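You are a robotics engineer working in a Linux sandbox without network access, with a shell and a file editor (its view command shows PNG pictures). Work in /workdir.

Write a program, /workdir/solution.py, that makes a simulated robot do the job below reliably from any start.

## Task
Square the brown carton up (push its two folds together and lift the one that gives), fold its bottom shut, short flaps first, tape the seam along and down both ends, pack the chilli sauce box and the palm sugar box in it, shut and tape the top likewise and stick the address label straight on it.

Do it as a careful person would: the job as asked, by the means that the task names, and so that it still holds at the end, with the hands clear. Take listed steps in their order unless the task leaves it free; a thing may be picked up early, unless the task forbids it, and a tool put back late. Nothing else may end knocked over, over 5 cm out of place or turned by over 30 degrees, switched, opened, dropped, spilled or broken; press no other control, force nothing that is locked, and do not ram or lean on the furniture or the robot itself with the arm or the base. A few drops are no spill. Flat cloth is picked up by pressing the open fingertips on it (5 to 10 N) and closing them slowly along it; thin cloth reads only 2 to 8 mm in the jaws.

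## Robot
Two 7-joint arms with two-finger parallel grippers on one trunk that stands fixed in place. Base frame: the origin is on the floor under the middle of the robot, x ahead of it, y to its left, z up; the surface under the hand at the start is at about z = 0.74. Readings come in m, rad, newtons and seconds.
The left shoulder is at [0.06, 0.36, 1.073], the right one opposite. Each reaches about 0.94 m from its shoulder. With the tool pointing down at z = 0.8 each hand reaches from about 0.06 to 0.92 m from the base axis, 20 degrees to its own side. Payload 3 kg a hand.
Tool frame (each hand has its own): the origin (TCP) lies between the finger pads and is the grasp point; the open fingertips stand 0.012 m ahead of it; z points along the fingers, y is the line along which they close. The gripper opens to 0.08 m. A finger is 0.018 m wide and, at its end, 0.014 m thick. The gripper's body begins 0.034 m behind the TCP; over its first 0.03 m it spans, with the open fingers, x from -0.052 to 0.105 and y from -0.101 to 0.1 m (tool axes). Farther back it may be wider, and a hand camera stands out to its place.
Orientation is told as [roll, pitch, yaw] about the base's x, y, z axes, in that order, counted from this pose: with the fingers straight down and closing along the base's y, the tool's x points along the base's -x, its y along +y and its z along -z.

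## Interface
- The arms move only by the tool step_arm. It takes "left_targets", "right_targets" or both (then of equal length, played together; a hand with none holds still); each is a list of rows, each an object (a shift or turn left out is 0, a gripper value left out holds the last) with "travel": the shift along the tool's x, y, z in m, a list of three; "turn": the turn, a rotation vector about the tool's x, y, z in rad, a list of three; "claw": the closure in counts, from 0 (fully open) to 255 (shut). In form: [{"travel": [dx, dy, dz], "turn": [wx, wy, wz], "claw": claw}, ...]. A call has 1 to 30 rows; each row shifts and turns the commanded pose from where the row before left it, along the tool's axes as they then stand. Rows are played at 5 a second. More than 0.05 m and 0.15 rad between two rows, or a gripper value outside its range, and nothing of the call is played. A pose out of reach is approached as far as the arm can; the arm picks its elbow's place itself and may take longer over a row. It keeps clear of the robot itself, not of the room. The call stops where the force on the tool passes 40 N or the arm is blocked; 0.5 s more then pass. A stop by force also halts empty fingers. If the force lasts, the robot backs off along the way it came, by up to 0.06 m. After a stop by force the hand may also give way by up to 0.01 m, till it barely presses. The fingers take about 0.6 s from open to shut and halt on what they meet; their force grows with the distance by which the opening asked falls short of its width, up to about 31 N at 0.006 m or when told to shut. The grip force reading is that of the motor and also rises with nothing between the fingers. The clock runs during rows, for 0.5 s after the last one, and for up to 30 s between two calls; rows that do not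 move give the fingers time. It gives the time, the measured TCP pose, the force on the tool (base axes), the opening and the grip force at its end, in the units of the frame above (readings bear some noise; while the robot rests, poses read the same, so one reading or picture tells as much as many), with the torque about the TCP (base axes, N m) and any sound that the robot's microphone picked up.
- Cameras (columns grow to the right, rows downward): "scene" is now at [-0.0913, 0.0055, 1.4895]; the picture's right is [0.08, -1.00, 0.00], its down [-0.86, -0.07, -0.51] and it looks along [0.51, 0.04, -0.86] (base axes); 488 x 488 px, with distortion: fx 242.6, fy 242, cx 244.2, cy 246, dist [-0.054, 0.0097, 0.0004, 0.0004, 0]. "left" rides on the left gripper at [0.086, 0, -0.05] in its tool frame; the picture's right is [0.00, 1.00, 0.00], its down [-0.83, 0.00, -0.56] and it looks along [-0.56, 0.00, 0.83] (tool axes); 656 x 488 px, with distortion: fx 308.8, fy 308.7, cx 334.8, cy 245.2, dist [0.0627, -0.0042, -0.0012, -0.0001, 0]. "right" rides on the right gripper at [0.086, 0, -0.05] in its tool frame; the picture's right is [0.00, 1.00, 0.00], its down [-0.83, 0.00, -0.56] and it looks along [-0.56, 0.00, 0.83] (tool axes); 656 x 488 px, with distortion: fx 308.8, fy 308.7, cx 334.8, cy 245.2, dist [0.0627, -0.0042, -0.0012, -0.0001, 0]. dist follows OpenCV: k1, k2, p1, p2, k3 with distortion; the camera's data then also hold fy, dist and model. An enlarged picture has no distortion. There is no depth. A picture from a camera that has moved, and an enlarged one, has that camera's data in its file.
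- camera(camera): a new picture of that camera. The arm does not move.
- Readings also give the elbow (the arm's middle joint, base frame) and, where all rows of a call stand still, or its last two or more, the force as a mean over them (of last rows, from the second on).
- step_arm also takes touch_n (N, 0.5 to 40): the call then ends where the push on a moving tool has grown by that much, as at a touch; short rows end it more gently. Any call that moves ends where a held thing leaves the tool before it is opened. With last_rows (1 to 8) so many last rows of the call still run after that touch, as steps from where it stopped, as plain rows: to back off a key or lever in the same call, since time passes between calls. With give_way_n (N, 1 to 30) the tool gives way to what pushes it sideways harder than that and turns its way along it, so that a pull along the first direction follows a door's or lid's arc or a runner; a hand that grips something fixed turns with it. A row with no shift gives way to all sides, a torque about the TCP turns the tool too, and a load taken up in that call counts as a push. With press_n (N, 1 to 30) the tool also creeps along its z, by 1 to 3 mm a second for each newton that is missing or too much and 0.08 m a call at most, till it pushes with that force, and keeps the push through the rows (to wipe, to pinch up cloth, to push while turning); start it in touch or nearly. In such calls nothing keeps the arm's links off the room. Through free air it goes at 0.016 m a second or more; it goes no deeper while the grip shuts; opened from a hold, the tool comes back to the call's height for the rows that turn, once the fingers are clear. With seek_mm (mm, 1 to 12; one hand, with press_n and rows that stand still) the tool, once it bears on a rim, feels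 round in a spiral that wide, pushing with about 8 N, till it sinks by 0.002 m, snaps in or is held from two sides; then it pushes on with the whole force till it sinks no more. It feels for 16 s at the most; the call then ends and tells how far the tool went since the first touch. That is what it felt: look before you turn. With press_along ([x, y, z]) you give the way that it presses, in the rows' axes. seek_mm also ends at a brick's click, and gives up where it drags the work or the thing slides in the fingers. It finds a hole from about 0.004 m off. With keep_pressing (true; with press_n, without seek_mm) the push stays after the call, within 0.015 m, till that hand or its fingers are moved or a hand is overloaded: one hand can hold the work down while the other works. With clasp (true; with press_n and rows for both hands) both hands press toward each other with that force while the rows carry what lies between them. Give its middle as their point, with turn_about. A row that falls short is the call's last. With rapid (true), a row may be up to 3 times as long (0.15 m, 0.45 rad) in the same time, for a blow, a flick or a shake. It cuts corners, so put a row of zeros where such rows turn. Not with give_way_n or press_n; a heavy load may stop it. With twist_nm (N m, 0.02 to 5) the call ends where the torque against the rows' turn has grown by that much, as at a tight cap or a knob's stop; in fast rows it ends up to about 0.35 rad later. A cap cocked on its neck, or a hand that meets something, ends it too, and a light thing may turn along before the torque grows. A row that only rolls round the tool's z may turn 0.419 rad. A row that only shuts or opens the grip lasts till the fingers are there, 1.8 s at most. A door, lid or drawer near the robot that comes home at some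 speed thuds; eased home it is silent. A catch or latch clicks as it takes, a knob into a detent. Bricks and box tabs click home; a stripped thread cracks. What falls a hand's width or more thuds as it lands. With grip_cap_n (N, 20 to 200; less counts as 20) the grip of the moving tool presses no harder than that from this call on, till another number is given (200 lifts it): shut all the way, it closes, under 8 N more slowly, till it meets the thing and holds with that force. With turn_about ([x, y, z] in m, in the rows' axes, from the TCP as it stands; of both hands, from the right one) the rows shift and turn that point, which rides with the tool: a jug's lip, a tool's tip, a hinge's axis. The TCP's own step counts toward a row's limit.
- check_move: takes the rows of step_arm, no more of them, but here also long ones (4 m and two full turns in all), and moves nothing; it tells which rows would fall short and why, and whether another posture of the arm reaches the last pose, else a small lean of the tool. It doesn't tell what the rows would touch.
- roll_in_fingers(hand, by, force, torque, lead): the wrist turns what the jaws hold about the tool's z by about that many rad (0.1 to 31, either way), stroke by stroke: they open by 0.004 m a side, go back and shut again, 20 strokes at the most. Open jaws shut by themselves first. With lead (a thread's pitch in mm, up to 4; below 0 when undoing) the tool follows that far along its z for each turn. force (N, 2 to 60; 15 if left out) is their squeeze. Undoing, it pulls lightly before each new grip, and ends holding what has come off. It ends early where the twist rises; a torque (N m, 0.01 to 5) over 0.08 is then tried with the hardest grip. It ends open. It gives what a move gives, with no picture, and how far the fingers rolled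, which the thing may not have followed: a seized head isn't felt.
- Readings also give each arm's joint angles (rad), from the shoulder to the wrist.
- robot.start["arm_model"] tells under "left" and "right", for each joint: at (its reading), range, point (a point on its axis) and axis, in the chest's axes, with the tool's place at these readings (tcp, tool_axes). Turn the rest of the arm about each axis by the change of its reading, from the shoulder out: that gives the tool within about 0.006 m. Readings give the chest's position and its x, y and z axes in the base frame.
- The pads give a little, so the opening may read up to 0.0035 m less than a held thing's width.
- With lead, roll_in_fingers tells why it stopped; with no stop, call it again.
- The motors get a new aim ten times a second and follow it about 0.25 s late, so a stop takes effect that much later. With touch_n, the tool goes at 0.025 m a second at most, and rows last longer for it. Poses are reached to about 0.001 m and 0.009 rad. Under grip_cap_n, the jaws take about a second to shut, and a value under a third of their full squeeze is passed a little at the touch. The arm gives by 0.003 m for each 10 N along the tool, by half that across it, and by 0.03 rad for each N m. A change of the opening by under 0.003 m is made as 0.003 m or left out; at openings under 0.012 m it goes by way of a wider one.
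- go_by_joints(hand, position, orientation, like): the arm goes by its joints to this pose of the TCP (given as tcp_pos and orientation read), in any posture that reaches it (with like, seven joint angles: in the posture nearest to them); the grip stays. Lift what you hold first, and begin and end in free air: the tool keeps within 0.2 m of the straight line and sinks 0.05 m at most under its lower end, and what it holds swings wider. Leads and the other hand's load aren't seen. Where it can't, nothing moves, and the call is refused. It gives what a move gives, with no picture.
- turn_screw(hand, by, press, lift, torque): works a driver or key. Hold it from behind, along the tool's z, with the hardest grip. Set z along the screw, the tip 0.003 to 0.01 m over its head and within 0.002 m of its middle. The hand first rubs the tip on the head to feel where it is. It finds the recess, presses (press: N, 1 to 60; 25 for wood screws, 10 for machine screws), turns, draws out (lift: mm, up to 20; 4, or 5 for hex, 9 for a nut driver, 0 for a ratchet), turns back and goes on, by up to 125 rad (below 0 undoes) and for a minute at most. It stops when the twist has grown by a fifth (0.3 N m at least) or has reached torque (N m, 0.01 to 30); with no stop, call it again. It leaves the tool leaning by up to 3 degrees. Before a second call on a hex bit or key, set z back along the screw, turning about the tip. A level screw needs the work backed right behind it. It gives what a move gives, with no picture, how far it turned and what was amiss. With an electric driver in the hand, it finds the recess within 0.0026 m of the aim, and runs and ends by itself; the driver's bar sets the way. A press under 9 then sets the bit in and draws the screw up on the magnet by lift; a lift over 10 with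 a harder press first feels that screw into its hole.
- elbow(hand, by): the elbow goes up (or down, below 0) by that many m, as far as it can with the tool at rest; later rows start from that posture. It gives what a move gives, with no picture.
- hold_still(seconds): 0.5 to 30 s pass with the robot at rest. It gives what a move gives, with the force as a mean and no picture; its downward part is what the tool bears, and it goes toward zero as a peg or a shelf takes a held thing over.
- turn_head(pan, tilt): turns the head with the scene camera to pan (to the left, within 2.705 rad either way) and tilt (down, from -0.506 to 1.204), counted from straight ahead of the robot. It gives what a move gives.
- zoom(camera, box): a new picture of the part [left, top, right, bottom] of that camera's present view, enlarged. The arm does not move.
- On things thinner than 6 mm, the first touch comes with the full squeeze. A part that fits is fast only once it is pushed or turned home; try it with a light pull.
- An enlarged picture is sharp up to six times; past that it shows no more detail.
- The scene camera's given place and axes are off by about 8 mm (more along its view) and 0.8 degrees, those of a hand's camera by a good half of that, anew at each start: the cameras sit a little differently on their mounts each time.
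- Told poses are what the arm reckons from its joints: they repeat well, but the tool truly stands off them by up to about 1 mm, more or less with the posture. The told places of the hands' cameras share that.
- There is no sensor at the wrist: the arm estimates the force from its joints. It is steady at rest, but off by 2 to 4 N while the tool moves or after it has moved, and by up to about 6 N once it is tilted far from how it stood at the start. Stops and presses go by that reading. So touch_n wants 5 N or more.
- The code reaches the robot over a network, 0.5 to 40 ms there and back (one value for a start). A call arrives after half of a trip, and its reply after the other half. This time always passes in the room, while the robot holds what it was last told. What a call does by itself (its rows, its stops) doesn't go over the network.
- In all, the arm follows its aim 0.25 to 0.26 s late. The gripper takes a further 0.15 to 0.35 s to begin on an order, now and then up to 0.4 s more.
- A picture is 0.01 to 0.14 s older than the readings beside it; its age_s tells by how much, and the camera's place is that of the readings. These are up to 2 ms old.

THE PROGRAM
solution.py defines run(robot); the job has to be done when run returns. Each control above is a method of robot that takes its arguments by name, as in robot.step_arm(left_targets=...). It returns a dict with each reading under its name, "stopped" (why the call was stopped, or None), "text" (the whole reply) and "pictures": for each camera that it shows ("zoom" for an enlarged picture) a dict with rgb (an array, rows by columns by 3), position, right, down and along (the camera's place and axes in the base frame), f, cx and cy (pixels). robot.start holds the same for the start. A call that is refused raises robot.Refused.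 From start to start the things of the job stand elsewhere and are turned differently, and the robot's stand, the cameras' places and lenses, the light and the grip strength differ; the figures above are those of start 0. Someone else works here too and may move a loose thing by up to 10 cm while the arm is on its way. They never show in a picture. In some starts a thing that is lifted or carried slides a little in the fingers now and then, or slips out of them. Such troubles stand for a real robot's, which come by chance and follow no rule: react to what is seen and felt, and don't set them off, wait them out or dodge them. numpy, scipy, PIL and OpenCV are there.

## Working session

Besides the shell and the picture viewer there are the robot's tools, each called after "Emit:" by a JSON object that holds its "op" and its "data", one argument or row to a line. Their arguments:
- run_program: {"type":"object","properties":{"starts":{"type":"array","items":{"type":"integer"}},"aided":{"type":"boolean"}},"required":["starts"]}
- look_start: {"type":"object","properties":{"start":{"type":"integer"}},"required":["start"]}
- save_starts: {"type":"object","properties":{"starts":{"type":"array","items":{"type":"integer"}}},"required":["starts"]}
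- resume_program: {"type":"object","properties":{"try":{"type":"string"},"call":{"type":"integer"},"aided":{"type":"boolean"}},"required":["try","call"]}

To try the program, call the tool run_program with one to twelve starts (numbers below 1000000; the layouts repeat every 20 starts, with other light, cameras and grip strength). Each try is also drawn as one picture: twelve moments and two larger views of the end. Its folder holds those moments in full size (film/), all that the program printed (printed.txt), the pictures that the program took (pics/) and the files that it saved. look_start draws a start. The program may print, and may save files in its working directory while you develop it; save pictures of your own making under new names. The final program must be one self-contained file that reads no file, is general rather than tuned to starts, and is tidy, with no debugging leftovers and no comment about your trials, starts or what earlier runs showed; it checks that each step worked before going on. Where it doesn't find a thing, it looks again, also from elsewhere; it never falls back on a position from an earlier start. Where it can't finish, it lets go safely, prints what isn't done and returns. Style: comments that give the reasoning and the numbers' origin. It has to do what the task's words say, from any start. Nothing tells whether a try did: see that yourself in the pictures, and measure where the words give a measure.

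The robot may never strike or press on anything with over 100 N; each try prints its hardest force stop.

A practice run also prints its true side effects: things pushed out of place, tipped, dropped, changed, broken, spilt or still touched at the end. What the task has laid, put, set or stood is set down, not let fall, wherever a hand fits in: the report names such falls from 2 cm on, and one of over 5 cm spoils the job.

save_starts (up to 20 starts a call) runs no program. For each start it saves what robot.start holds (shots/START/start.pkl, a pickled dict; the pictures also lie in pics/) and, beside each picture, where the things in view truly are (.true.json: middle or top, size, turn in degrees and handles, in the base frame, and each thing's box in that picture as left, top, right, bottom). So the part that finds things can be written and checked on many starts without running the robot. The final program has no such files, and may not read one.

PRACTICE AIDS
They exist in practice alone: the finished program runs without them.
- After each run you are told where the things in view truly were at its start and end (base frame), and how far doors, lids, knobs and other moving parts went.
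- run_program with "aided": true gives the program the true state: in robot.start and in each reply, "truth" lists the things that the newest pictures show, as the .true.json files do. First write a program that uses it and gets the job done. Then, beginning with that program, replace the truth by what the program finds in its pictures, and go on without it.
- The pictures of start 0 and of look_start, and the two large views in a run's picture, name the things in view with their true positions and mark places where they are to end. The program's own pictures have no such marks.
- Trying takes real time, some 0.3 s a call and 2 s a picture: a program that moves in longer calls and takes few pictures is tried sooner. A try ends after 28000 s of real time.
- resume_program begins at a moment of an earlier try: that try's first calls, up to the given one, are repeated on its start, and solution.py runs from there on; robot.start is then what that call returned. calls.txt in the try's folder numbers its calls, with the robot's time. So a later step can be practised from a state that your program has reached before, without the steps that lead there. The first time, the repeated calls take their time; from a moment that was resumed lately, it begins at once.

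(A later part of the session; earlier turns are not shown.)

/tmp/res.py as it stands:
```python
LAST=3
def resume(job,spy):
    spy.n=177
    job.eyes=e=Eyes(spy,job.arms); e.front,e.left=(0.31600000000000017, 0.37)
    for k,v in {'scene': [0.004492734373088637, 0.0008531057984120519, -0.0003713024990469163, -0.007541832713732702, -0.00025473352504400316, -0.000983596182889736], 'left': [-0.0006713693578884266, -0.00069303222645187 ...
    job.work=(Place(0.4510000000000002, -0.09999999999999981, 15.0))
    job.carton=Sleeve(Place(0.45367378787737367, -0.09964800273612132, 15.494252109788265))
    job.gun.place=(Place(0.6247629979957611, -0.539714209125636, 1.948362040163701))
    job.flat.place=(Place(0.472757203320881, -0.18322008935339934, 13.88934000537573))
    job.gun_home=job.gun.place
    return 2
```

```bash
cd /workdir/dev && cat carton.py flaps.py boxes.py label.py
```

```text
# ---------------------------------------------------------------- carton
# In the carton's place, y runs along the seam to the left and x away from the robot.
HALF_LONG, HALF_WIDE = 0.122, 0.087  # to the middle of the board, which is 4 mm thick
BOARD = 0.002                        # half that thickness
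WALL, FLAP = 0.101, 0.086
RIM_BOTTOM_UP = TABLE + FLAP + WALL  # height of the long flaps' creases; the short flaps' lie a board lower
RIM_UPRIGHT = TABLE + BOARD + WALL
# Postures for level hands at the carton's ends that keep the elbows up and leave the wrists room to roll.
LEVEL_POSTURE = {"left": (-0.4, 0.85, 0.95, 2.4, 2.0, 0.95, -1.7), "right": (-0.5, 0.8, 0.2, 1.85, 1.0, 1.8, -1.1)}


class Sleeve(Place):
    """The carton's place, with its short walls `skew` degrees out of square: against x, or as it lies against z."""
    SLACK = np.array([0.001, 0.001, 0.3, 0.1])

    def __init__(self, place, skew=0.0, lying=False):
        super().__init__(*place.origin[:2], place.yaw)
        self.skew, self.lying = skew, lying

    def points(self, local):
        lever = local[..., 2:] - TABLE if self.lying else local[..., :1]
        return super().points(local - lever * sin(self.skew) * Y)

    def changed(self, x, y, yaw, skew=0.0):
        return Sleeve(super().changed(x, y, yaw), self.skew + skew, self.lying)


def walls(low, high):
    """The corners of the walls' outer faces; the creases lie on the inner ones, so each edge has a notch."""
    return np.vstack([block((-HALF_WIDE - BOARD, HALF_WIDE + BOARD), (-0.119, 0.119), (low, high)),
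                      block((-0.084, 0.084), (-HALF_LONG - BOARD, HALF_LONG + BOARD), (low + 2 * BOARD, high - 2 * BOARD))])


def foot(rim):
    return TABLE + 2 * BOARD * (rim == RIM_UPRIGHT)


def flap_tips(rim, angles):
    return np.array([(side * (HALF_WIDE + FLAP * sin(angle)), y, rim + FLAP * cos(angle))
                     for side, angle in zip((-1, 1), angles) for y in (-0.1175, 0.1175)])


def shut_shape(rim):
    lids = block((-0.085, 0.085), (-0.1175, 0.1175), (TABLE, rim + BOARD))
    return [(np.vstack([walls(foot(rim), rim - BOARD), lids]), "brown")]


def open_shape(rim, angles=(0, 0)):
    """The walls up to the rim, and the flaps, of which the near and the far one lean out by these angles."""
    flaps = np.vstack([walls(rim - 2 * BOARD, rim + FLAP)[8:], walls(rim - 2 * BOARD, rim)[:8], flap_tips(rim, angles)])
    return [(walls(foot(rim), rim), "brown"), (flaps, None)]


# Let go after squaring, the sleeve springs back by 15 to 20 degrees; the clasp for turning it then sets it square.
LYING = [(np.vstack([block((-0.137, 0.137), (-0.1175, 0.1175), (TABLE, TABLE + 0.171)),
                     block((-0.133, 0.133), (-0.124, 0.124), (TABLE + 0.006, TABLE + 0.165))]), "brown")]


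def slide_flat(arms, start, end):
    """Press on the flat carton with both hands and slide it; they lean so that a far one can be reached."""
    def hands(place, height):
        return place.way([(np.array([-0.045, 0.105, height]), leaning(unit(Y - X), 20), SHUT),
                          (np.array([0, -0.085, height + 0.0025]), leaning(-Y, 20), SHUT)])

    pressing = 0.761  # the leaning fingertips then lie 3 mm under the upper face, which is higher on the right: 8 N each
    for height, step in ((0.92, 0.045), (pressing + 0.015, 0.045), (pressing, 0.004)):
        arms.move(*hands(start, height), step=step)
    arms.move(*map(list, zip(*[hands(start.toward(end, share), pressing) for share in np.linspace(0, 1, 7)[1:]])), step=0.015)
    arms.move(*hands(end, 0.92))


def fold_hands(hinge, short_up, long_up, squeeze, leans, overlap):
    """Both hands at the two folds of the sleeve, whose lower walls rise from the crease at `hinge`.

    Each fold bears on the inner side of a pair of fingers, `overlap` above their tips.
    """
    long_out, short_out = rot(X, long_up) @ -Z, rot(X, -short_up) @ -Z
    crease = (TABLE + 2 * BOARD * cos(min(short_up, long_up))) * Z
    folds = (crease + 0.24 * rot(X, long_up) @ Y, crease - 0.17 * rot(X, -short_up) @ Y)
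    across = unit(folds[0] - folds[1])
    poses = []
    for side, fold, lean in zip((1, -1), folds, leans):
        R = leaning(side * Y, lean)
        # The creases lie on the board's inner face; the finger meets the outer edge of one of the two walls.
        edge = fold + 2 * BOARD * max(side * long_out, -side * short_out, key=lambda out: out @ R[:, 0])
        p = edge - side * across * squeeze / 2 - R @ (-0.009, 0, TIP - overlap)
        p[2] = max(p[2], TABLE + 0.0025 + TIP * cos(lean) + 0.009 * abs(sin(lean)))
        poses += hinge.way([(p, R, claw(0.06))])
    return poses


# Rise of the short and the long wall (deg), squeeze (m), the hands' leans (deg) and overlap (m).
# Once the left fold is up, the two folds are kept level, so that the push runs square to the fingers.
# The creases spring back, so they are bent on to 132 degrees (they lock at 135) before the long wall is
# laid down.  The left hand leans just enough to clear the wall above it.
SQUARING = (
    (0, 5, 0.014, (-5, -3), 0.007), (0, 15, 0.012, (0, -3), 0.007), (0, 30, 0.010, (0, -3), 0.007),
    (12, 32, 0.008, (3, 0), 0.008), (25, 33, 0.006, (5, 3), 0.010), (36, 33, 0.004, (7, 5), 0.011),
    (44, 34, 0.004, (9, 5), 0.011), (54, 37, 0.004, (13, 5), 0.011), (64, 40, 0.004, (19, 5), 0.011),
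    (75, 43, 0.004, (28, 5), 0.011), (86, 46, 0.003, (38, 5), 0.011), (86, 28, 0.002, (38, 5), 0.009),
    (87, 14, 0.001, (34, 5), 0.007), (88, 5, 0, (30, 5), 0.005))


def squeeze(arms, place):
    """How hard (N) the two hands push toward each other along the place's y."""
    return (arms.force("left") - arms.force("right")) @ place.axes @ Y / 2


def take_folds(arms, hinge):
    """Bring the hands down beside the flat carton and against its two folds; tells whether they found both."""
    wide = fold_hands(hinge, 0, 0, -0.016, (-5, -3), 0.008)
    for height in (0.92, 0.772):
        arms.move(*[(at_height(p, height), R, c) for p, R, c in wide])
    if arms.move(*wide, step=0.004, touch_n=12):
        return False
    with suppress(Blocked):
        arms.move(*fold_hands(hinge, 0, 0, 0.014, (-5, -3), 0.008), step=0.003)
        if squeeze(arms, hinge) > 5:
            return True
    arms.move(*[raised(pose, 0.003) for pose in wide], step=0.01)
    return False


def open_sleeve(arms, hinge):
    """Push the folds together and lift the left one; ends with the sleeve lying on its long wall."""
    left, right = zip(*[fold_hands(hinge, *shape) for shape in SQUARING])
    arms.bend(0.006, left=left, right=right)
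    along = hinge.axes @ Y
    arms.move([arms.shifted("left", 0.02 * along), arms.shifted("left", 0.03 * along + 0.08 * Z)],
              [arms.shifted("right", -0.03 * along), arms.shifted("right", -0.08 * along)], step=0.02)


def clasp_hands(place, point, roll, lean, gap):
    """Both hands with their spread fingertips on the end walls at `point` = (x, z).

    At roll 0 the cameras point down, at 90 toward the robot, at 180 up; `lean` swings the wrists
    toward the cameras' side, about the line through the fingertips.
    """
    poses = []
    for side in (1, -1):
        R = rot(Y, roll) @ leaning(side * Y, 90 + lean)
        reach = TIP * cos(lean) + 0.009 * abs(sin(lean))
        tip = np.array([point[0], side * (HALF_LONG + BOARD + gap + reach - TIP * cos(lean)), point[1]])
        poses += place.way([(tip - TIP * R[:, 2], R, claw(0.045))])
    return poses


def level_hands(arms, carton):
    for hand, pose in zip(HANDS, clasp_hands(carton, (0, 1.05), 90, 0, 0.08)):
        arms.swing(hand, pose, LEVEL_POSTURE[hand])


def tip_over(arms, start, end, outline, point, lean=0):
    """Clasp the carton by its end walls at `point`, turn its near side up and set it down at `end`.

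    `outline` is (half depth, height) of the carton as it stands; the wrists end `lean` degrees over level.
    """
    corners = np.array([(x - point[0], 0, z - point[1]) for x in (-outline[0], outline[0])
                        for z in (TABLE, TABLE + outline[1])])
    # 4 mm too close make 10 N.  A leaning sleeve takes twice that to come square, and only once it is off the table.
    for gap, lift, step in ((0.05, 0.05, 0.045), (0.03, 0, 0.02), (0.006, 0, 0.008), (-0.001, 0, 0.0015), (-0.004, 0.012, 0.0012)):
        arms.move(*clasp_hands(start, (point[0], point[1] + lift), 90, 0, gap), step=step)
    if squeeze(arms, start) < 4:
        raise Trouble("the carton is not between the hands")
    last_x = -(rot(Y, 90) @ corners.mean(0))[0]
    way = []
    for share in np.linspace(0, 1, 13):
        height = TABLE - min((corners @ rot(Y, 90 * share).T)[:, 2])
        x = point[0] + share * (last_x - point[0])
        way.append(clasp_hands(start.toward(end, share), (x, height + 0.015), 90 + 90 * share, share * lean, -0.004))
    arms.move(*map(list, zip(*way)), step=0.015)
    arms.move(*clasp_hands(end, (last_x, height - 0.001), 180, lean, -0.004), step=0.003)
    if squeeze(arms, end) < 4:
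        raise Slipped("the carton slipped from between the hands")
    arms.move(*clasp_hands(end, (last_x, height), 180, lean, 0.03), step=0.005)


def stand_bottom_up(arms, carton, work):
    """Stand the lying sleeve on its far flaps; held high up, so that the hands' bodies clear the table."""
    carton = carton.moved(0, -0.1 * sin(carton.skew))  # where it will be once the hands have pushed it square
    level_hands(arms, carton)
    tip_over(arms, carton, work, (WALL / 2 + FLAP, 2 * (HALF_WIDE + BOARD)), (0, 0.875))


def stand_upright(arms, carton, work):
    """Two quarter turns, each with the fingers on the end walls themselves, clear of the loose flaps."""
    depth, height = HALF_WIDE + BOARD, RIM_BOTTOM_UP + 2 * BOARD - TABLE
    level_hands(arms, carton)
    tip_over(arms, carton, work, (depth, height), (-0.05, 0.877))
    arms.move(*clasp_hands(work, (0.0155, 0.87), 135, 0, 0.05))
    tip_over(arms, work, work, (height / 2, 2 * depth), (0.0155, 0.87), lean=20)


def side_hands(place, half, top, gap):
    """Both hands pointing down, their open fingers flat on the two walls that lie `half` from the middle."""
    return place.way([(np.array([0, side * (half + gap), top - 0.025]) - R @ (-0.009, 0, TIP), R, OPEN)
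                      for side in (1, -1) for R in [leaning(side * Y, 15)]])


def swivel(arms, start, end, half, top):
    """Take the shut carton between both hands and slide it from `start` to `end`."""
    now = np.degrees(np.arctan2(*(arms.aim["left"][0] - arms.aim["right"][0])[:2]))
    if abs(now + start.yaw) > 35:
        over = [side_hands(start.turned(-share * (now + start.yaw)), 0.15, top + 0.1, 0) for share in (2 / 3, 1 / 3)]
        arms.move(*map(list, zip(*over)))
    arms.move(*[[raised(pose, 0.1, OPEN), pose] for pose in side_hands(start, half, top, 0.015)])
    arms.move(*side_hands(start, half, top, -0.002), step=0.004)
    way = [side_hands(start.toward(end, share), half, top, -0.002) for share in np.linspace(0, 1, 10)[1:]]
    arms.move(*map(list, zip(*way)), step=0.02)
    clear = side_hands(end, half, top, 0.015)
    arms.move(*clear, step=0.005)
    arms.move(*[raised(pose, 0.1) for pose in clear])


def turn_round(arms, carton, work, top):
    """Swap the carton's ends in three turns, as the arms would cross beyond about 60 degrees."""
    swivel(arms, carton, work.turned(45), HALF_LONG + BOARD, top)
    swivel(arms, work.turned(-45), work.turned(45), HALF_WIDE + BOARD, top)
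    swivel(arms, work.turned(-45), work, HALF_LONG + BOARD, top)
# ---------------------------------------------------------------- flaps
# For the short flaps, the left elbow goes in and the right one out, which keeps the two wrists apart over the carton.
FOLD_POSTURE = {"left": (-0.9, -0.8, 1.7, 2.4, 2.0, 0.9, -1.8), "right": (-0.7, 0.9, 1.3, 2.1, -1.1, 1.1, -2.2)}
# At the near flap, the left elbow goes forward; else hand and forearm would be in line, where the wrist locks.
NEAR_FLAP_POSTURE = (-0.5, 0.8, 1.4, 2.3, -1.4, 0.7, 1.0)


def on_flap(crease, inward, angle, reach, R, span=(-0.014, 0.014), face=1):
    """The pose in which a fingertip bears on a flap that stands `angle` inward of upright.

    The tip lies `reach` from the crease, on the flap's outer face (1) or its inner one (-1);
    `span` is where the tip is along the tool's y (shut fingers, if left out).
    """
    corners = np.array([(x, y, TIP) for x in (-0.009, 0.009) for y in span]) @ R.T
    along = cos(angle) * Z + sin(angle) * inward
    normal = face * (sin(angle) * Z - cos(angle) * inward)
    sideways = np.cross(along, normal)
    tip = corners.mean(0)
    return (crease + (reach - tip @ along) * along - (tip @ sideways) * sideways
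            + (BOARD - (corners @ normal).min()) * normal, R)


def spread(arms, carton, rim, both):
    """Bend the far long flap outward, and with `both` the near one too; they spring back halfway.

    The empty carton weighs 1 N, so the pushes must cancel, or else the left hand holds the near flap.
    The hands lean apart diagonally, which keeps the left wrist from the right forearm.
    """
    near, far = [[(*on_flap(np.array([side * HALF_WIDE, 0, rim]), -side * X, angle, reach, R, face=-1), SHUT)
                  for angle, reach in ((16, 0.072), (0, 0.07), (-20, 0.068), (-40, 0.066), (-65, 0.064), (-90, 0.062))]
                 for side, R in ((-1, leaning(rot(Z, -60) @ -X, 28)), (1, leaning(rot(Z, -45) @ X, 20)))]
    if not both:
        near = [(np.array([-HALF_WIDE, 0.085, rim + FLAP - 0.011]), leaning(Y, 30), claw(0.04))] * len(far)
    ways = carton.way(near), carton.way(far)
    if both:
        arms.swing("left", raised(ways[0][0], 0.15), NEAR_FLAP_POSTURE)
    arms.move(*[[raised(way[0], 0.07, way[0][2]), way[0]] for way in ways])
    if not both:
        arms.grip("left", SHUT)
    arms.move(*[[pose[:2] for pose in way[1:]] for way in ways], step=0.01)
    arms.move(*[[way[-2][:2], way[-3][:2]] for way in ways], step=0.025)
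    if not both:
        arms.grip("left", claw(0.04))
    arms.move(*[raised(way[-3], 0.08) for way in ways], step=0.025)


def shut_flaps(arms, carton, rim, both):
    """Fold the short flaps, then the near and the far long one; ends with the left hand holding these two."""
    # The short flaps go in together, so that the pushes cancel.  The right hand's open fingers end on both;
    # it stands 35 mm beyond the seam with its camera over the spread flap, to leave room for the near flap.
    low = rim - 2 * BOARD
    left = [on_flap(np.array([0.012, HALF_LONG, low]), -Y, angle, reach, leaning(Y, 60))
            for angle, reach in ((-14, 0.062), (0, 0.055), (15, 0.047), (35, 0.04), (55, 0.032), (75, 0.028), (88, 0.028), (90, 0.028), (90, 0.028))]
    right = [on_flap(np.array([0.035, -HALF_LONG, low]), Y, angle, reach, down(180), span=(0.040, 0.054))
             for angle, reach in ((-14, 0.074), (0, 0.072), (18, 0.071), (33, 0.07), (44, 0.07), (52, 0.07), (60, 0.07), (75, 0.072), (90, 0.075))]
    for hand, way, y in zip(HANDS, (left, right), (0.26, -0.28)):
        arms.swing(hand, (carton(0, y, 1.1), carton.axes @ way[0][1]), FOLD_POSTURE[hand])
    arms.move(carton.way([raised(left[0], 0.06, SHUT), left[0]]), carton.way([raised(right[0], 0.06, OPEN), right[0]]))
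    arms.bend(0.005, left=carton.way(left[1:]), right=carton.way(right[1:]))

    # The near flap: the fingertip slides toward the crease as it pushes, which holds the carton down.
    near = [on_flap(np.array([-HALF_WIDE, y, rim]), X, angle, reach, leaning(rot(Z, swing) @ -X, 45))
            for angle, reach, y, swing in ((-62, 0.074, 0.07, -65), (-45, 0.073, 0.07, -65), (-22, 0.072, 0.07, -65), (0, 0.07, 0.07, -65),
                                           (20, 0.063, 0.07, -65), (42, 0.056, 0.07, -65), (65, 0.052, 0.07, -55), (90, 0.05, 0.07, -45))]
    near = near if both else near[2:]
    beside = carton.way([(near[0][0] + (-0.025, 0.015, 0.02), near[0][1])])[0]
    arms.shift("left", carton.axes @ (0, 0.06, 0.04))
    arms.withdraw("left")
    arms.swing("left", (at_height(beside[0], rim + 0.16), beside[1]), NEAR_FLAP_POSTURE)
    arms.go("left", beside, step=0.02)
    arms.bend(0.008, left=carton.way(near[:-2]))
    # Half shut, it already keeps the short flaps down, so the right hand can leave.
    arms.go("right", [arms.shifted("right", 0.09 * Z), *carton.way([(np.array([0.1, -0.08, rim + 0.12]), leaning(-Y, 13), claw(0.06))])])
    arms.bend(0.008, left=carton.way(near[-2:]))

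    # The far flap is drawn in by the farther of two open fingers; the nearer one then lands on the near flap.
    R = leaning(-Y, 13)
    far = [on_flap(np.array([HALF_WIDE, -0.075, rim]), -X, angle, reach, R, span=(-0.044, -0.030))
           for angle, reach in ((-30, 0.076), (-15, 0.076), (0, 0.075), (20, 0.07), (45, 0.06), (70, 0.053), (90, 0.05))]
    behind = (np.array([HALF_WIDE + FLAP + 0.005, -0.075, rim + 0.04]) - R @ (0, -0.030, TIP), R)
    arms.go("right", carton.way([raised(behind, 0.06), behind]))
    arms.bend(0.008, right=carton.way(far))

    arms.shift("left", carton.axes @ (-0.02, 0.02, 0.04))
    arms.withdraw("left")  # which unwinds its wrist
    hold_seam(arms, carton, rim, 0.002)
    arms.shift("right", carton.axes @ (0, -0.03, 0.08))


def hold_seam(arms, carton, rim, depth):
    """Press on both long flaps near the left end, a finger on each; each mm of `depth` makes about 3 N."""
    pose = on_flap(np.array([0, 0.095, rim]), -X, 90, 0, leaning(Y, 20))
    arms.go("left", carton.way([raised(pose, 0.04, claw(0.06)), raised(pose, 0.008)]))
    free = arms.force("left")[2]
    for more in (0, 0.001, 0.002, 0.003):
        arms.go("left", carton.way([raised(pose, -depth - more)]), step=0.003)
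        push = arms.force("left")[2] - free
        if push > 3:
            break
    if not 3 < push < 25:
        raise Trouble("the flaps do not lie level under the left hand")
# ---------------------------------------------------------------- boxes
class Box(Thing):
    def __init__(self, name, size, colour):
        super().__init__(name, [box_shape(size, colour)], range(-90, 90, 5))
        self.size, self.colour, self.beside = size, colour, []

    def best_fit(self, picture, shape, place):
        """What lies against the things beside it in the picture, or is hidden by them, does not count."""
        hiding = [(place.local(thing.place.points(thing.shape[0][0])), None) for thing in self.beside if thing.place]
        return shape, *fit([picture], shape + hiding, place)


def grip_box(arms, eyes, box, depth):
    """Take the box across its width with the left hand, the TCP `depth` under its top."""
    def over(place, height):
        # Of the two headings, the one that leaves the wrist room to turn toward the carton.
        return place(0, 0, TABLE + box.size[2] + height), down(wrap(place.yaw + 30, 180) - 30)

    def look(place):
        arms.go("left", [raised(over(place, 0), 0.18, OPEN), over(place, 0.08)])
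        return eyes.look("left")

    for _ in range(3):
        place = eyes.approach("left", box, look)
        arms.go("left", over(place, 0.025))
        with suppress(Blocked):
            if (not arms.go("left", over(place, -depth), step=0.005, touch_n=12)
                    and abs(arms.grip("left", SHUT) - box.size[1]) < 0.004):
                return
        arms.grip("left", OPEN)
        arms.withdraw("left")
        eyes.find(box, ["left"])
    raise Trouble(f"the {box.name} does not come between the fingers")


def check_held(arms, box):
    if arms.width("left") < box.size[1] / 2:
        raise Slipped(f"the {box.name} slipped")


def park_box(arms, eyes, box, spot):
    grip_box(arms, eyes, box, min(0.012, box.size[2] - 0.046))  # which keeps the hand's body 5 mm over the feeder's top
    p, R = arms.aim["left"]
    q, S = spot(0, 0, p[2]), down(wrap(spot.yaw + 30, 180) - 30)
    arms.go("left", [(p + 0.09 * Z, R), (q + 0.09 * Z, S), (q + 0.015 * Z, S)], step=0.03)  # just over the feeder's top
    check_held(arms, box)
    arms.go("left", (q - 0.002 * Z, S), step=0.002, touch_n=6)
    arms.grip("left", claw(box.size[1] + 0.016))


def pack_box(arms, eyes, box, carton, side, roll, height):
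    """Set the box along the far (`side` 1) or the near wall (-1), with the TCP going down to `height`.

    The hand's body is wider than the carton, so the box is held by its very top, and the hand is
    rolled by `roll` degrees to lift that side of its body over the spread flap.
    """
    grip_box(arms, eyes, box, 0.004)
    p, R = arms.aim["left"]
    level, rolled = carton.axes @ down(-90), carton.axes @ rot(Y, -side * roll) @ down(-90)
    q = carton(side * 0.028, -0.02, height)
    arms.go("left", [(at_height(p, 1.02), R), (carton(0, -0.02, 1.02), level), (carton(0.01 * side, -0.02, 0.92), level),
                     (at_height(q, 0.88), rolled), (q + 0.025 * Z, rolled)], step=0.03)
    check_held(arms, box)
    arms.go("left", (q, rolled), step=0.003, touch_n=6)
    arms.grip("left", claw(box.size[1] + 0.008))
    arms.shift("left", carton.axes @ (-0.005 * side, 0, 0.03), step=0.006)
    arms.go("left", (carton(0, -0.02, 0.92), level))


def packed(arms, eyes, box, carton):
    """Whether the box's colour fills a good part of the size of its top inside the carton, seen from the left hand."""
    p, R = arms.aim["left"]
    arms.go("left", [(at_height(p, 1.02), R), (carton(0, -0.02, 1.02), carton.axes @ down(-90), OPEN)])
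    picture = eyes.look("left")
    inside = carton.points(grid(np.arange(-0.08, 0.08, CELL), np.arange(-0.115, 0.115, CELL), TABLE + 0.006 + box.size[2]))
    return picture.read(picture.shows(box.colour), picture.project(inside)).sum() * CELL ** 2 > 0.3 * box.size[0] * box.size[1]
# ---------------------------------------------------------------- label
# The label lies on the feeder at z = 0.815 and stands 24 mm out over its front.
LABEL_POSTURE = (-0.3, 0.9, 1.2, 2.0, -1.4, 0.7, 0.2)


def label_hand(place, x, z, pitch, *closure):
    """The left hand with its fingertips at (x, z) of `place`, pointing `pitch` ahead of straight down."""
    R = place.axes @ rot(Y, -pitch) @ down(-90)
    return (place(x, 0, z) - TIP * R[:, 2], R, *closure)


def take_label(arms, eyes, label):
    """Pinch the free end, and peel the rest off by drawing it up and over."""
    place = eyes.approach("left", label, lambda place: eyes.look_down("left", place.origin, place.yaw, 0.98))
    arms.swing("left", label_hand(place, -0.12, 0.93, 45), LABEL_POSTURE)
    arms.go("left", label_hand(place, -0.075, 0.83, 45, claw(0.036)), step=0.02)
    arms.go("left", [label_hand(place, x, z, 45) for x, z in ((-0.06, 0.815), (-0.039, 0.815), (-0.034, 0.827))], step=0.005)
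    with suppress(Blocked):  # the stiff end may jerk the hand into line with it
        arms.grip("left", SHUT)
    arms.grip("left", SHUT)
    arms.go("left", [label_hand(place, *point) for point in
                     ((-0.033, 0.835, 35), (-0.01, 0.865, 20), (0.03, 0.905, 10), (0.03, 0.975, 10))], step=0.01)


def lay_label(arms, spot, top):
    """Set the hanging end on the carton and draw the hand back and down, so that the label rolls out over `spot`."""
    arms.go("left", [label_hand(spot, -0.05, 1.0, 20), label_hand(spot, 0.002, top + 0.09, 35)], step=0.02)
    arms.go("left", [label_hand(spot, x, top + z, 35) for x, z in
                     ((0.002, 0.076), (-0.012, 0.06), (-0.024, 0.04), (-0.0305, 0.018))], step=0.004)
    arms.grip("left", claw(0.014))
    arms.go("left", [label_hand(spot, -0.05, top + 0.025, 35), label_hand(spot, -0.08, top + 0.04, 35)], step=0.005)


def press_label(arms, spot, top):
    """Dab it down from end to end with two spread fingertips, 2.5 mm deep for about 8 N."""
    R = spot.axes @ down()
    for x in (0.045, 0.022, 0, -0.022, -0.045):
        pose = (spot(x, 0, top + TIP), R)
        arms.go("left", [raised(pose, 0.02, claw(0.03)), raised(pose, 0.005)], step=0.02)
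        arms.go("left", [raised(pose, -0.0025)] * 3 + [raised(pose, 0.005)], step=0.003)


def label_slant(eyes, spot, top):
    """How many degrees the label on the carton lies askew; None if it is not there."""
    shape = [(corners + (top - FEEDER_TOP) * Z, colour) for corners, colour in LABEL]
    picture = eyes.close_up(shape, spot, 0.06)
    guesses = [spot.changed(x, y, yaw) for x in (0, -0.02, 0.02) for y in (0, -0.02, 0.02) for yaw in (0, -10, 10)]
    place, share = best_of(picture, shape, guesses)
    return abs(place.yaw - spot.yaw) if share > 0.6 else None
```

```bash
cd /workdir/dev && cat shapes.py eyes.py wrap.py res.py tr.sh
```

```text
# ---------------------------------------------------------------- the things' shapes, measured in pictures
def box_shape(size, colour):
    return [(block((-size[0] / 2, size[0] / 2), (-size[1] / 2, size[1] / 2), (TABLE, TABLE + size[2])), colour)]


def panel(half, ys):
    """A part of the flat carton's upper face, which rises by 6 mm from the left fold to the crease."""
    return np.array([(x, y, np.interp(y, (0.035, 0.205), (0.754, 0.748))) for x in (-half, half) for y in ys]), "lit brown"


# The flat carton's place is the middle of its outline: a long and a short panel with their flaps, and the walls.
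FLAT = [panel(0.137, (-0.2025, 0.0325)), panel(0.133, (0.0375, 0.2025)), panel(0.0505, (-0.2042, 0.035, 0.2042))]
FLAT_ROUGH = [panel(0.135, (-0.204, 0.204))]
CHILLI, SUGAR = (0.165, 0.055, 0.07), (0.14, 0.052, 0.05)
GUN_MID = 0.769
GUN = [(block((-0.153, -0.024), (-0.028, -0.006), (0.754, 0.784)), "plain red"), (disc(0.037, 0.010, 0.053, (0.745, 0.793)), "brown")]
# Fallen on its other face, it has its plate over much of the roll.
GUN_OVER = [(block((-0.153, -0.024), (0.006, 0.028), (0.745, 0.773)), "plain red"), (disc(0.035, -0.010, 0.053, (0.743, 0.791)), "brown"),
            (np.array([(0.14, 0.057, 0.796), (-0.043, 0.032, 0.796), (-0.043, -0.023, 0.796), (0.062, -0.023, 0.796)]), None)]


def gun_on_edge(side, pitch):
    """The gun standing on its roll (`side` 1) or its roller (-1), its plate toward -`side` y, its handle `pitch` degrees down."""
    roller = np.vstack([disc(0.1415, -0.0495, 0.012, (0.74, 0.793)), block((0.037,), (-0.04, 0.06), (0.745, 0.793))])
    parts = [(corners - GUN_MID * Z) @ (rot(Y, -pitch) @ rot(X, -90 * side)).T for corners in (GUN[0][0], GUN[1][0], roller)]
    lift = TABLE - np.vstack(parts)[:, 2].min()
    return [(corners + lift * Z, colour) for corners, colour in zip(parts, ("plain red", "brown", None))]


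def gun_on_edge_rough(heights):
    """To search for, upright blocks: the sloping handle in two pieces at these heights, and the roll."""
    return [(block(xs, (-0.015, 0.015), (z - 0.013, z + 0.013)), "red") for xs, z in zip(((-0.147, -0.105), (-0.105, -0.06)), heights)
            ] + [(block((-0.01, 0.09), (-0.024, 0.024), (0.765, 0.825)), "warm")]


GUN_ON_ROLLER = gun_on_edge(-1, 6.5)
GUN_SHAPES = [GUN, GUN_OVER, gun_on_edge(1, 21), gun_on_edge(1, 0), GUN_ON_ROLLER]
GUN_ROUGHS = [GUN, GUN_OVER, *map(gun_on_edge_rough, ((0.759, 0.775), (0.82, 0.82), (0.754, 0.759)))]
# The feeder is told in its label's place.
FEEDER_TOP = 0.815
FEEDER = [(block((-0.033, 0.085), (-0.06, 0.06), (TABLE, FEEDER_TOP)), None)]
LABEL = [(block((-0.057, 0.057), (-0.038, 0.038), (FEEDER_TOP,)), "white")]
# ---------------------------------------------------------------- finding things
def within(hand, p, radius):
    """The point, drawn in level toward the hand's shoulder till it lies no farther from it than `radius`."""
    out = at_height(p, 0) - SHOULDER[hand]
    return p - out * max(0, 1 - radius / np.linalg.norm(out))


class Thing:
    """A loose thing: the shapes that it may lie in, the headings to try and, if given, plainer shapes to search for."""

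    def __init__(self, name, shapes, yaws, roughs=None):
        self.name, self.shapes, self.yaws, self.roughs = name, shapes, yaws, roughs or shapes
        self.shape, self.place = shapes[0], None

    def footprint(self):
        return footprint(self.shape, self.place)

    def best_fit(self, picture, shape, place):
        """Shape, place and share of the outline found, starting from this guess.

        From some sides one shape half fits another, so a middling fit is compared with those of the others.
        """
        fits = [(shape, *fit([picture], shape, place))]
        if len(self.shapes) > 1 and 0.3 < fits[0][2] < 0.8:
            fits += [(other, *fit([picture], other, guess)) for other, rough in zip(self.shapes, self.roughs)
                     for guess in search(picture, rough, *around(place, 0.08), self.yaws)]
        return max(fits, key=lambda result: result[2])


class Eyes:
    def __init__(self, robot, arms):
        self.robot, self.arms = robot, arms
        self.mounts = {camera: np.zeros(6) for camera in ("scene", *HANDS)}
        robot.turn_head(pan=-0.2, tilt=0.85)  # has the whole reach of both arms in view
        self.scene = self.look("scene")
        self.front, self.left = table_edges(self.scene)

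    def look(self, camera):
        return Picture(self.robot.camera(camera=camera)["pictures"][camera], self.mounts[camera])

    def close_up(self, shape, place, margin=0.04):
        """An enlarged picture of the shape from the head, which stays as it is."""
        corners = place.points(np.vstack([corners for corners, _ in shape]))
        pixels = self.scene.project(corners)
        half = min(np.ptp(pixels, axis=0).max() / 2 + margin * self.scene.scale(corners).max(), self.scene.size.min() / 2)
        middle = np.clip((pixels.min(0) + pixels.max(0)) / 2, half, self.scene.size - half)
        box = [int(v) for v in (*(middle - half), *(middle + half))]
        return Picture(self.robot.zoom(camera="scene", box=box)["pictures"]["zoom"], self.mounts["scene"])

    def look_down(self, hand, target, yaw, height=1.02):
        """The hand's picture from above, with `target` in its middle, as far as the arm's reach allows."""
        # The camera stands 0.086 behind the TCP and looks 34 degrees ahead.
        p = at_height(target, height) - rot(Z, yaw) @ X * (0.6 * (height + 0.05 - TABLE) - 0.086)
        self.arms.go(hand, (within(hand, p, 0.72), down(yaw)))
        return self.look(hand)

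    def find(self, thing, hands=HANDS, least=0.6):
        """Look where the thing was last; else search the table from the head, and then with the cameras of these (free) hands.

        It is found once the share `least` of its outline lies on edges in a picture.
        """
        def pictures():
            yield self.look("scene")
            for hand in hands:
                for y in (0.25, -0.05) if hand == "left" else (-0.6, -0.3):
                    yield self.look_down(hand, (self.front + 0.2, y), 0, 1.12)
                self.arms.withdraw(hand)

        def guesses():
            if thing.place:
                yield self.close_up(thing.shape, thing.place), thing.shape, thing.place
            for picture in pictures():
                table = (self.front, self.front + 0.57), (self.left - 1.28, self.left + 0.05)
                found = [(rank, shape, place) for shape, rough in zip(thing.shapes, thing.roughs)
                         for rank, place in enumerate(search(picture, rough, *table, thing.yaws))]
                for _, shape, place in sorted(found, key=lambda guess: guess[0]):
                    yield self.close_up(shape, place) if picture.mount is self.mounts["scene"] else picture, shape, place

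        for guess in guesses():
            shape, place, share = thing.best_fit(*guess)
            if share > least:
                self.arms.withdraw(*hands)
                thing.shape, thing.place = shape, place
                return place
        raise Trouble(f"the {thing.name} is not to be seen")

    def calibrate(self, flat):
        """Find how the three cameras sit on their mounts, from five views of the flat carton."""
        def view(camera, picture):
            seen = search(picture, FLAT_ROUGH, *around(place, 0.05), place.yaw + np.arange(-3, 4, 3))
            return camera, picture, best_of(picture, flat.shape, [place, *seen])[0]

        for _ in range(3):
            flat.place = None
            place = self.find(flat, least=0.4)  # till the mounts are known, the outline misses by a few mm
            views = [view("scene", self.close_up(flat.shape, place))]
            for hand, side in zip(HANDS, (1, -1)):
                for y, yaw in ((0.05, 90), (0.17, 10)):
                    views.append(view(hand, self.look_down(hand, place(0, side * y, 0), place.yaw - side * yaw)))
                self.arms.withdraw(hand)
            flat.place, share = adjust(views, flat.shape, place)
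            # The views only agree if the carton lay still all the while.
            self.scene = self.look("scene")
            if share > 0.6 and fit([self.close_up(flat.shape, place)], flat.shape, flat.place)[0].near(flat.place, 0.003, 1):
                self.front, self.left = table_edges(self.scene)
                return
            for mount in self.mounts.values():
                mount[:] = 0
        raise Trouble("the cameras do not agree on where the carton lies")

    def approach(self, hand, thing, look):
        """Bring the hand over the thing, which may have been moved meanwhile; `look` goes there and takes the picture."""
        for _ in range(4):
            expected = thing.place
            shape, place, share = thing.best_fit(look(expected), thing.shape, expected)
            if share > 0.5:
                thing.shape, thing.place = shape, place
                if place.near(expected, 0.015, 8):
                    return place
            else:
                self.arms.withdraw(hand)
                self.find(thing, [hand])
        raise Trouble(f"the {thing.name} is not where the head sees it")

    def locate(self, shape, place, state, in_view=1.0):
        """Check that the carton has this shape and stands near `place`; gives its exact place.

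        `in_view` is the share of its outline that the left arm is sure to leave free.
        """
        reaches = (0.02, 0.012, 0.006, 0.004)
        for _ in range(3):
            picture = self.close_up(shape, place, 0.06)
            seen, share = fit([picture], shape, place, reaches)
            if share < 0.8 * in_view:
                shifts = grid(*[np.arange(-0.09, 0.1, 0.03)] * 2, 0).reshape(-1, 3)
                seen, share = best_of(picture, shape, [place.changed(*shift) for shift in shifts], reaches=reaches)
            if share > 0.65 * in_view and seen.near(place, 0.04, 10):
                return seen
            place = seen
        raise Trouble(f"the carton is not {state}")
# ---- development wrapper
import sys, pickle, time, traceback
LOG=open('trace.txt','w'); TRUTH={}; SNAP=set()
def where():
    return [(f.name,f.lineno) for f in traceback.extract_stack() if f.name not in ('g','where','bend','move','go','shift','grip','rest','swing','take','<lambda>','look','close_up','w') and f.filename==where.__code__.co_filename][2:]
class Spy:
    def __init__(s,r): s.r=r; s.start=r.start; s.Refused=r.Refused; s.n=0; s.last=''; s.T={}; s.t=0
    def __getattr__(s,k):
        f=getattr(s.r,k)
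        def g(**kw):
            o=f(**kw); s.n+=1; W=where(); tag='/'.join(w[0] for w in W[-2:-1])+' %s:%d'%(W[-1] if W else ('',0)); s.t=o.get('t',s.t)
            if o.get('pictures') and o.get('truth'): s.T={t['name']:t for t in o['truth']}; TRUTH[s.n]=(tag,s.T)
            l=[x for x in o.get('text','').splitlines() if 'stops so far' in x]; h=[x for x in o.get('text','').splitlines() if x.startswith('heard')]
            if 'left_tcp_pos' in o and not o.get('pictures'):
                print(s.n,'%.0f'%s.t,k[:4],tag,*['%s%s F%s w%.4f q%s'%(c[0],np.round(o[c+'_tcp_pos'],3),np.round(o[c+'_contact_force']),o[c+'_width'],np.round(o[c+'_joint angles'],1)) for c in HANDS if c+'_targets' in kw or kw.get('hand')==c],o.get('stopped') or '',*h,file=LOG,flush=True)
            else: print(s.n,k,tag,kw.get('camera'),file=LOG,flush=True)
            if (o.get('stopped') and not ('touch_n' in kw and 'as much as was asked' in o['stopped'])) or (l and l[0]!=s.last and ': 0' not in l[0]): print('SPY',s.n,tag,o.get('stopped'),l)
            if any('thud' in x for x in h): print('SPY',s.n,tag,h)
            if l: s.last=l[0]
            if W and W[-1][0] in SNAP and k=='step_arm': s.n+=1; s.r.zoom(camera='scene',box=[130,130,330,330])
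            return o
        return g
def true_place(T,name):
    if name=='carton':
        t=T.get('brown carton'); P=lambda n:T.get('brown carton %s wall'%n,{}).get('centre')
        if not t: return
        yaw=wrap(t['yaw']+90-15,180)+15
        if t['centre'][2]<0.75: c=t['centre']
        elif P('back'): c=(np.array(P('back'))+t['centre'])/2
        elif P('left') and P('right'): c=(np.array(P('left'))+P('right'))/2
        else: return
        return Place(*c[:2],yaw)
    t=T.get({'flat carton':'brown carton','tape gun':'red tape gun'}.get(name,name))
    if t:
        P=Place(*t['centre'][:2],t['yaw']+(90 if name in('flat carton','address label') else 0))
        return P.moved(0,-0.085) if name=='flat carton' else P
def err(spy,name,P):
    Q=true_place(spy.T,name)
    return '%s %s'%(name.split()[-1 if 'box' not in name else 0],P)+(' err %.1f %.1f %.1f'%(*Q.local(P.origin)[:2]*1000,wrap(P.yaw-Q.yaw,180)) if Q else '')
_fit=fit; SH=[0]
def fit(*a,**k):
    r=_fit(*a,**k); SH[0]=r[0].share=r[1]; return r
def hook(cls,name,say):
    f=getattr(cls,name) if cls else globals()[name]
    def w(*a,**k):
        r=f(*a,**k); say(r,*a,**k); return r
    setattr(cls,name,w) if cls else globals().__setitem__(name,w)
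def run(robot):
    np.set_printoptions(suppress=True,linewidth=250); spy=Spy(robot); t0=time.time()
    def note(*a): print('#',*a,file=LOG,flush=True)
    hook(Eyes,'find',lambda r,e,t,*a,**k:note('find',err(spy,t.name,r),'%.2f'%SH[0]))
    hook(Eyes,'approach',lambda r,e,h,t,l:note('approach',err(spy,t.name,r),'%.2f'%SH[0]))
    _loc=Eyes.locate
    def loc(e,s,p,st,**k):
        try: return _loc(e,s,p,st,**k)
        except Trouble:
            Q=true_place(spy.T,'carton'); print('LOCATE FAILED',spy.n,st,'%.2f'%SH[0],Q)
            if not Q: raise
            return Sleeve(Q,p.skew,p.lying)
    Eyes.locate=loc
    hook(Eyes,'locate',lambda r,e,s,p,st,**k:note('locate',st,err(spy,'carton',r),'skew %.1f'%r.skew,'%.2f'%getattr(r,'share',0)))
    hook(Eyes,'calibrate',lambda r,e,t:note('calibrate',err(spy,t.name,t.place),'edges %.3f %.3f'%(e.front,e.left)))
    hook(None,'see_grip',lambda r,*a:note('grip %.4f 43'%r.slide))
    hook(None,'choose_work_place',lambda r,*a:note('work',r))
    hook(None,'label_slant',lambda r,*a:print('label slant',r))
    hook(None,'tape_lies',lambda r,*a:r or print('TAPE NOT SEEN',spy.n))
    hook(None,'packed',lambda r,*a:r or print('NOT PACKED',spy.n))
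    job=Job(spy); steps=job.steps()
    try:
        first=resume(job,spy) if 'resume' in globals() else 0
        if 'extra' in globals(): extra(job,spy)
        for i,(name,step) in list(enumerate(steps+[('end',None)]))[first:]:
            pickle.dump(dict(mounts=job.eyes and job.eyes.mounts,edges=job.eyes and (job.eyes.front,job.eyes.left),**{k:p and (*p.origin[:2],p.yaw) for k,p in dict(work=job.work,carton=job.carton,gun=job.gun.place,flat=job.flat.place).items()}),open('state%d.pkl'%i,'wb'))
            note('STEP',i,name,'call',spy.n)
            if i>=min(LAST,len(steps)): break
            step()
        print('done t=%.0f calls %d real %.0f'%(spy.t,spy.n,time.time()-t0))
    except Trouble as e:
        print('TROUBLE call',spy.n,e,[(f.name,f.lineno) for f in traceback.extract_tb(e.__traceback__)][1:])
        spy.zoom(camera='scene',box=[100,100,400,400]); job.let_go()
    finally: pickle.dump(TRUTH,open('truth.pkl','wb'))
LAST=99
"""res.py RUN STEP [LAST] [extra.py] -> builds solution.py for resuming; prints the call"""
import sys,pickle,glob,re,subprocess,numpy as np
run=glob.glob('/workdir/runs/%03d_start%s'%(int(sys.argv[1].split(':')[0]),(sys.argv[1].split(':')+['*'])[1]))[0]; i=int(sys.argv[2]); last=int(sys.argv[3]) if len(sys.argv)>3 else 99
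S=pickle.load(open(run+'/state%d.pkl'%i,'rb')); tr=open(run+'/trace.txt').read()
call=int(re.search(r'# STEP %d .* call (\d+)'%i,tr).group(1))
src='''LAST=%d
def resume(job,spy):
    spy.n=%d
    job.eyes=e=Eyes(spy,job.arms); e.front,e.left=%r
    for k,v in %r.items(): e.mounts[k][:]=v
'''%(last,call,tuple(map(float,S['edges'])),{k:v.tolist() for k,v in S['mounts'].items()})
for k,t in(('work','job.work'),('carton','job.carton'),('gun','job.gun.place'),('flat','job.flat.place')):
    if S[k]: src+='    %s=%s(Place%r)\n'%(t,'Sleeve'*(k=='carton'),tuple(map(float,S[k])))
src+='    job.gun_home=job.gun.place\n'
src+='    return %d\n'%i
open('/tmp/res.py','w').write(src); subprocess.run(['/workdir/dev/all.sh','wrap.py','/tmp/res.py']+sys.argv[4:]); print(run.split('/')[-1],call)
#!/bin/bash
# tr.sh RUN [grep pattern]: compact trace
cat /workdir/runs/$1*/trace.txt | sed -E 's/\[ +/[/g; s/ +/ /g; s/ \]/]/g; s/\. / /g; s/\.\]/]/g' | grep -E "${2:-.}" | cut -c1-${3:-200}
```

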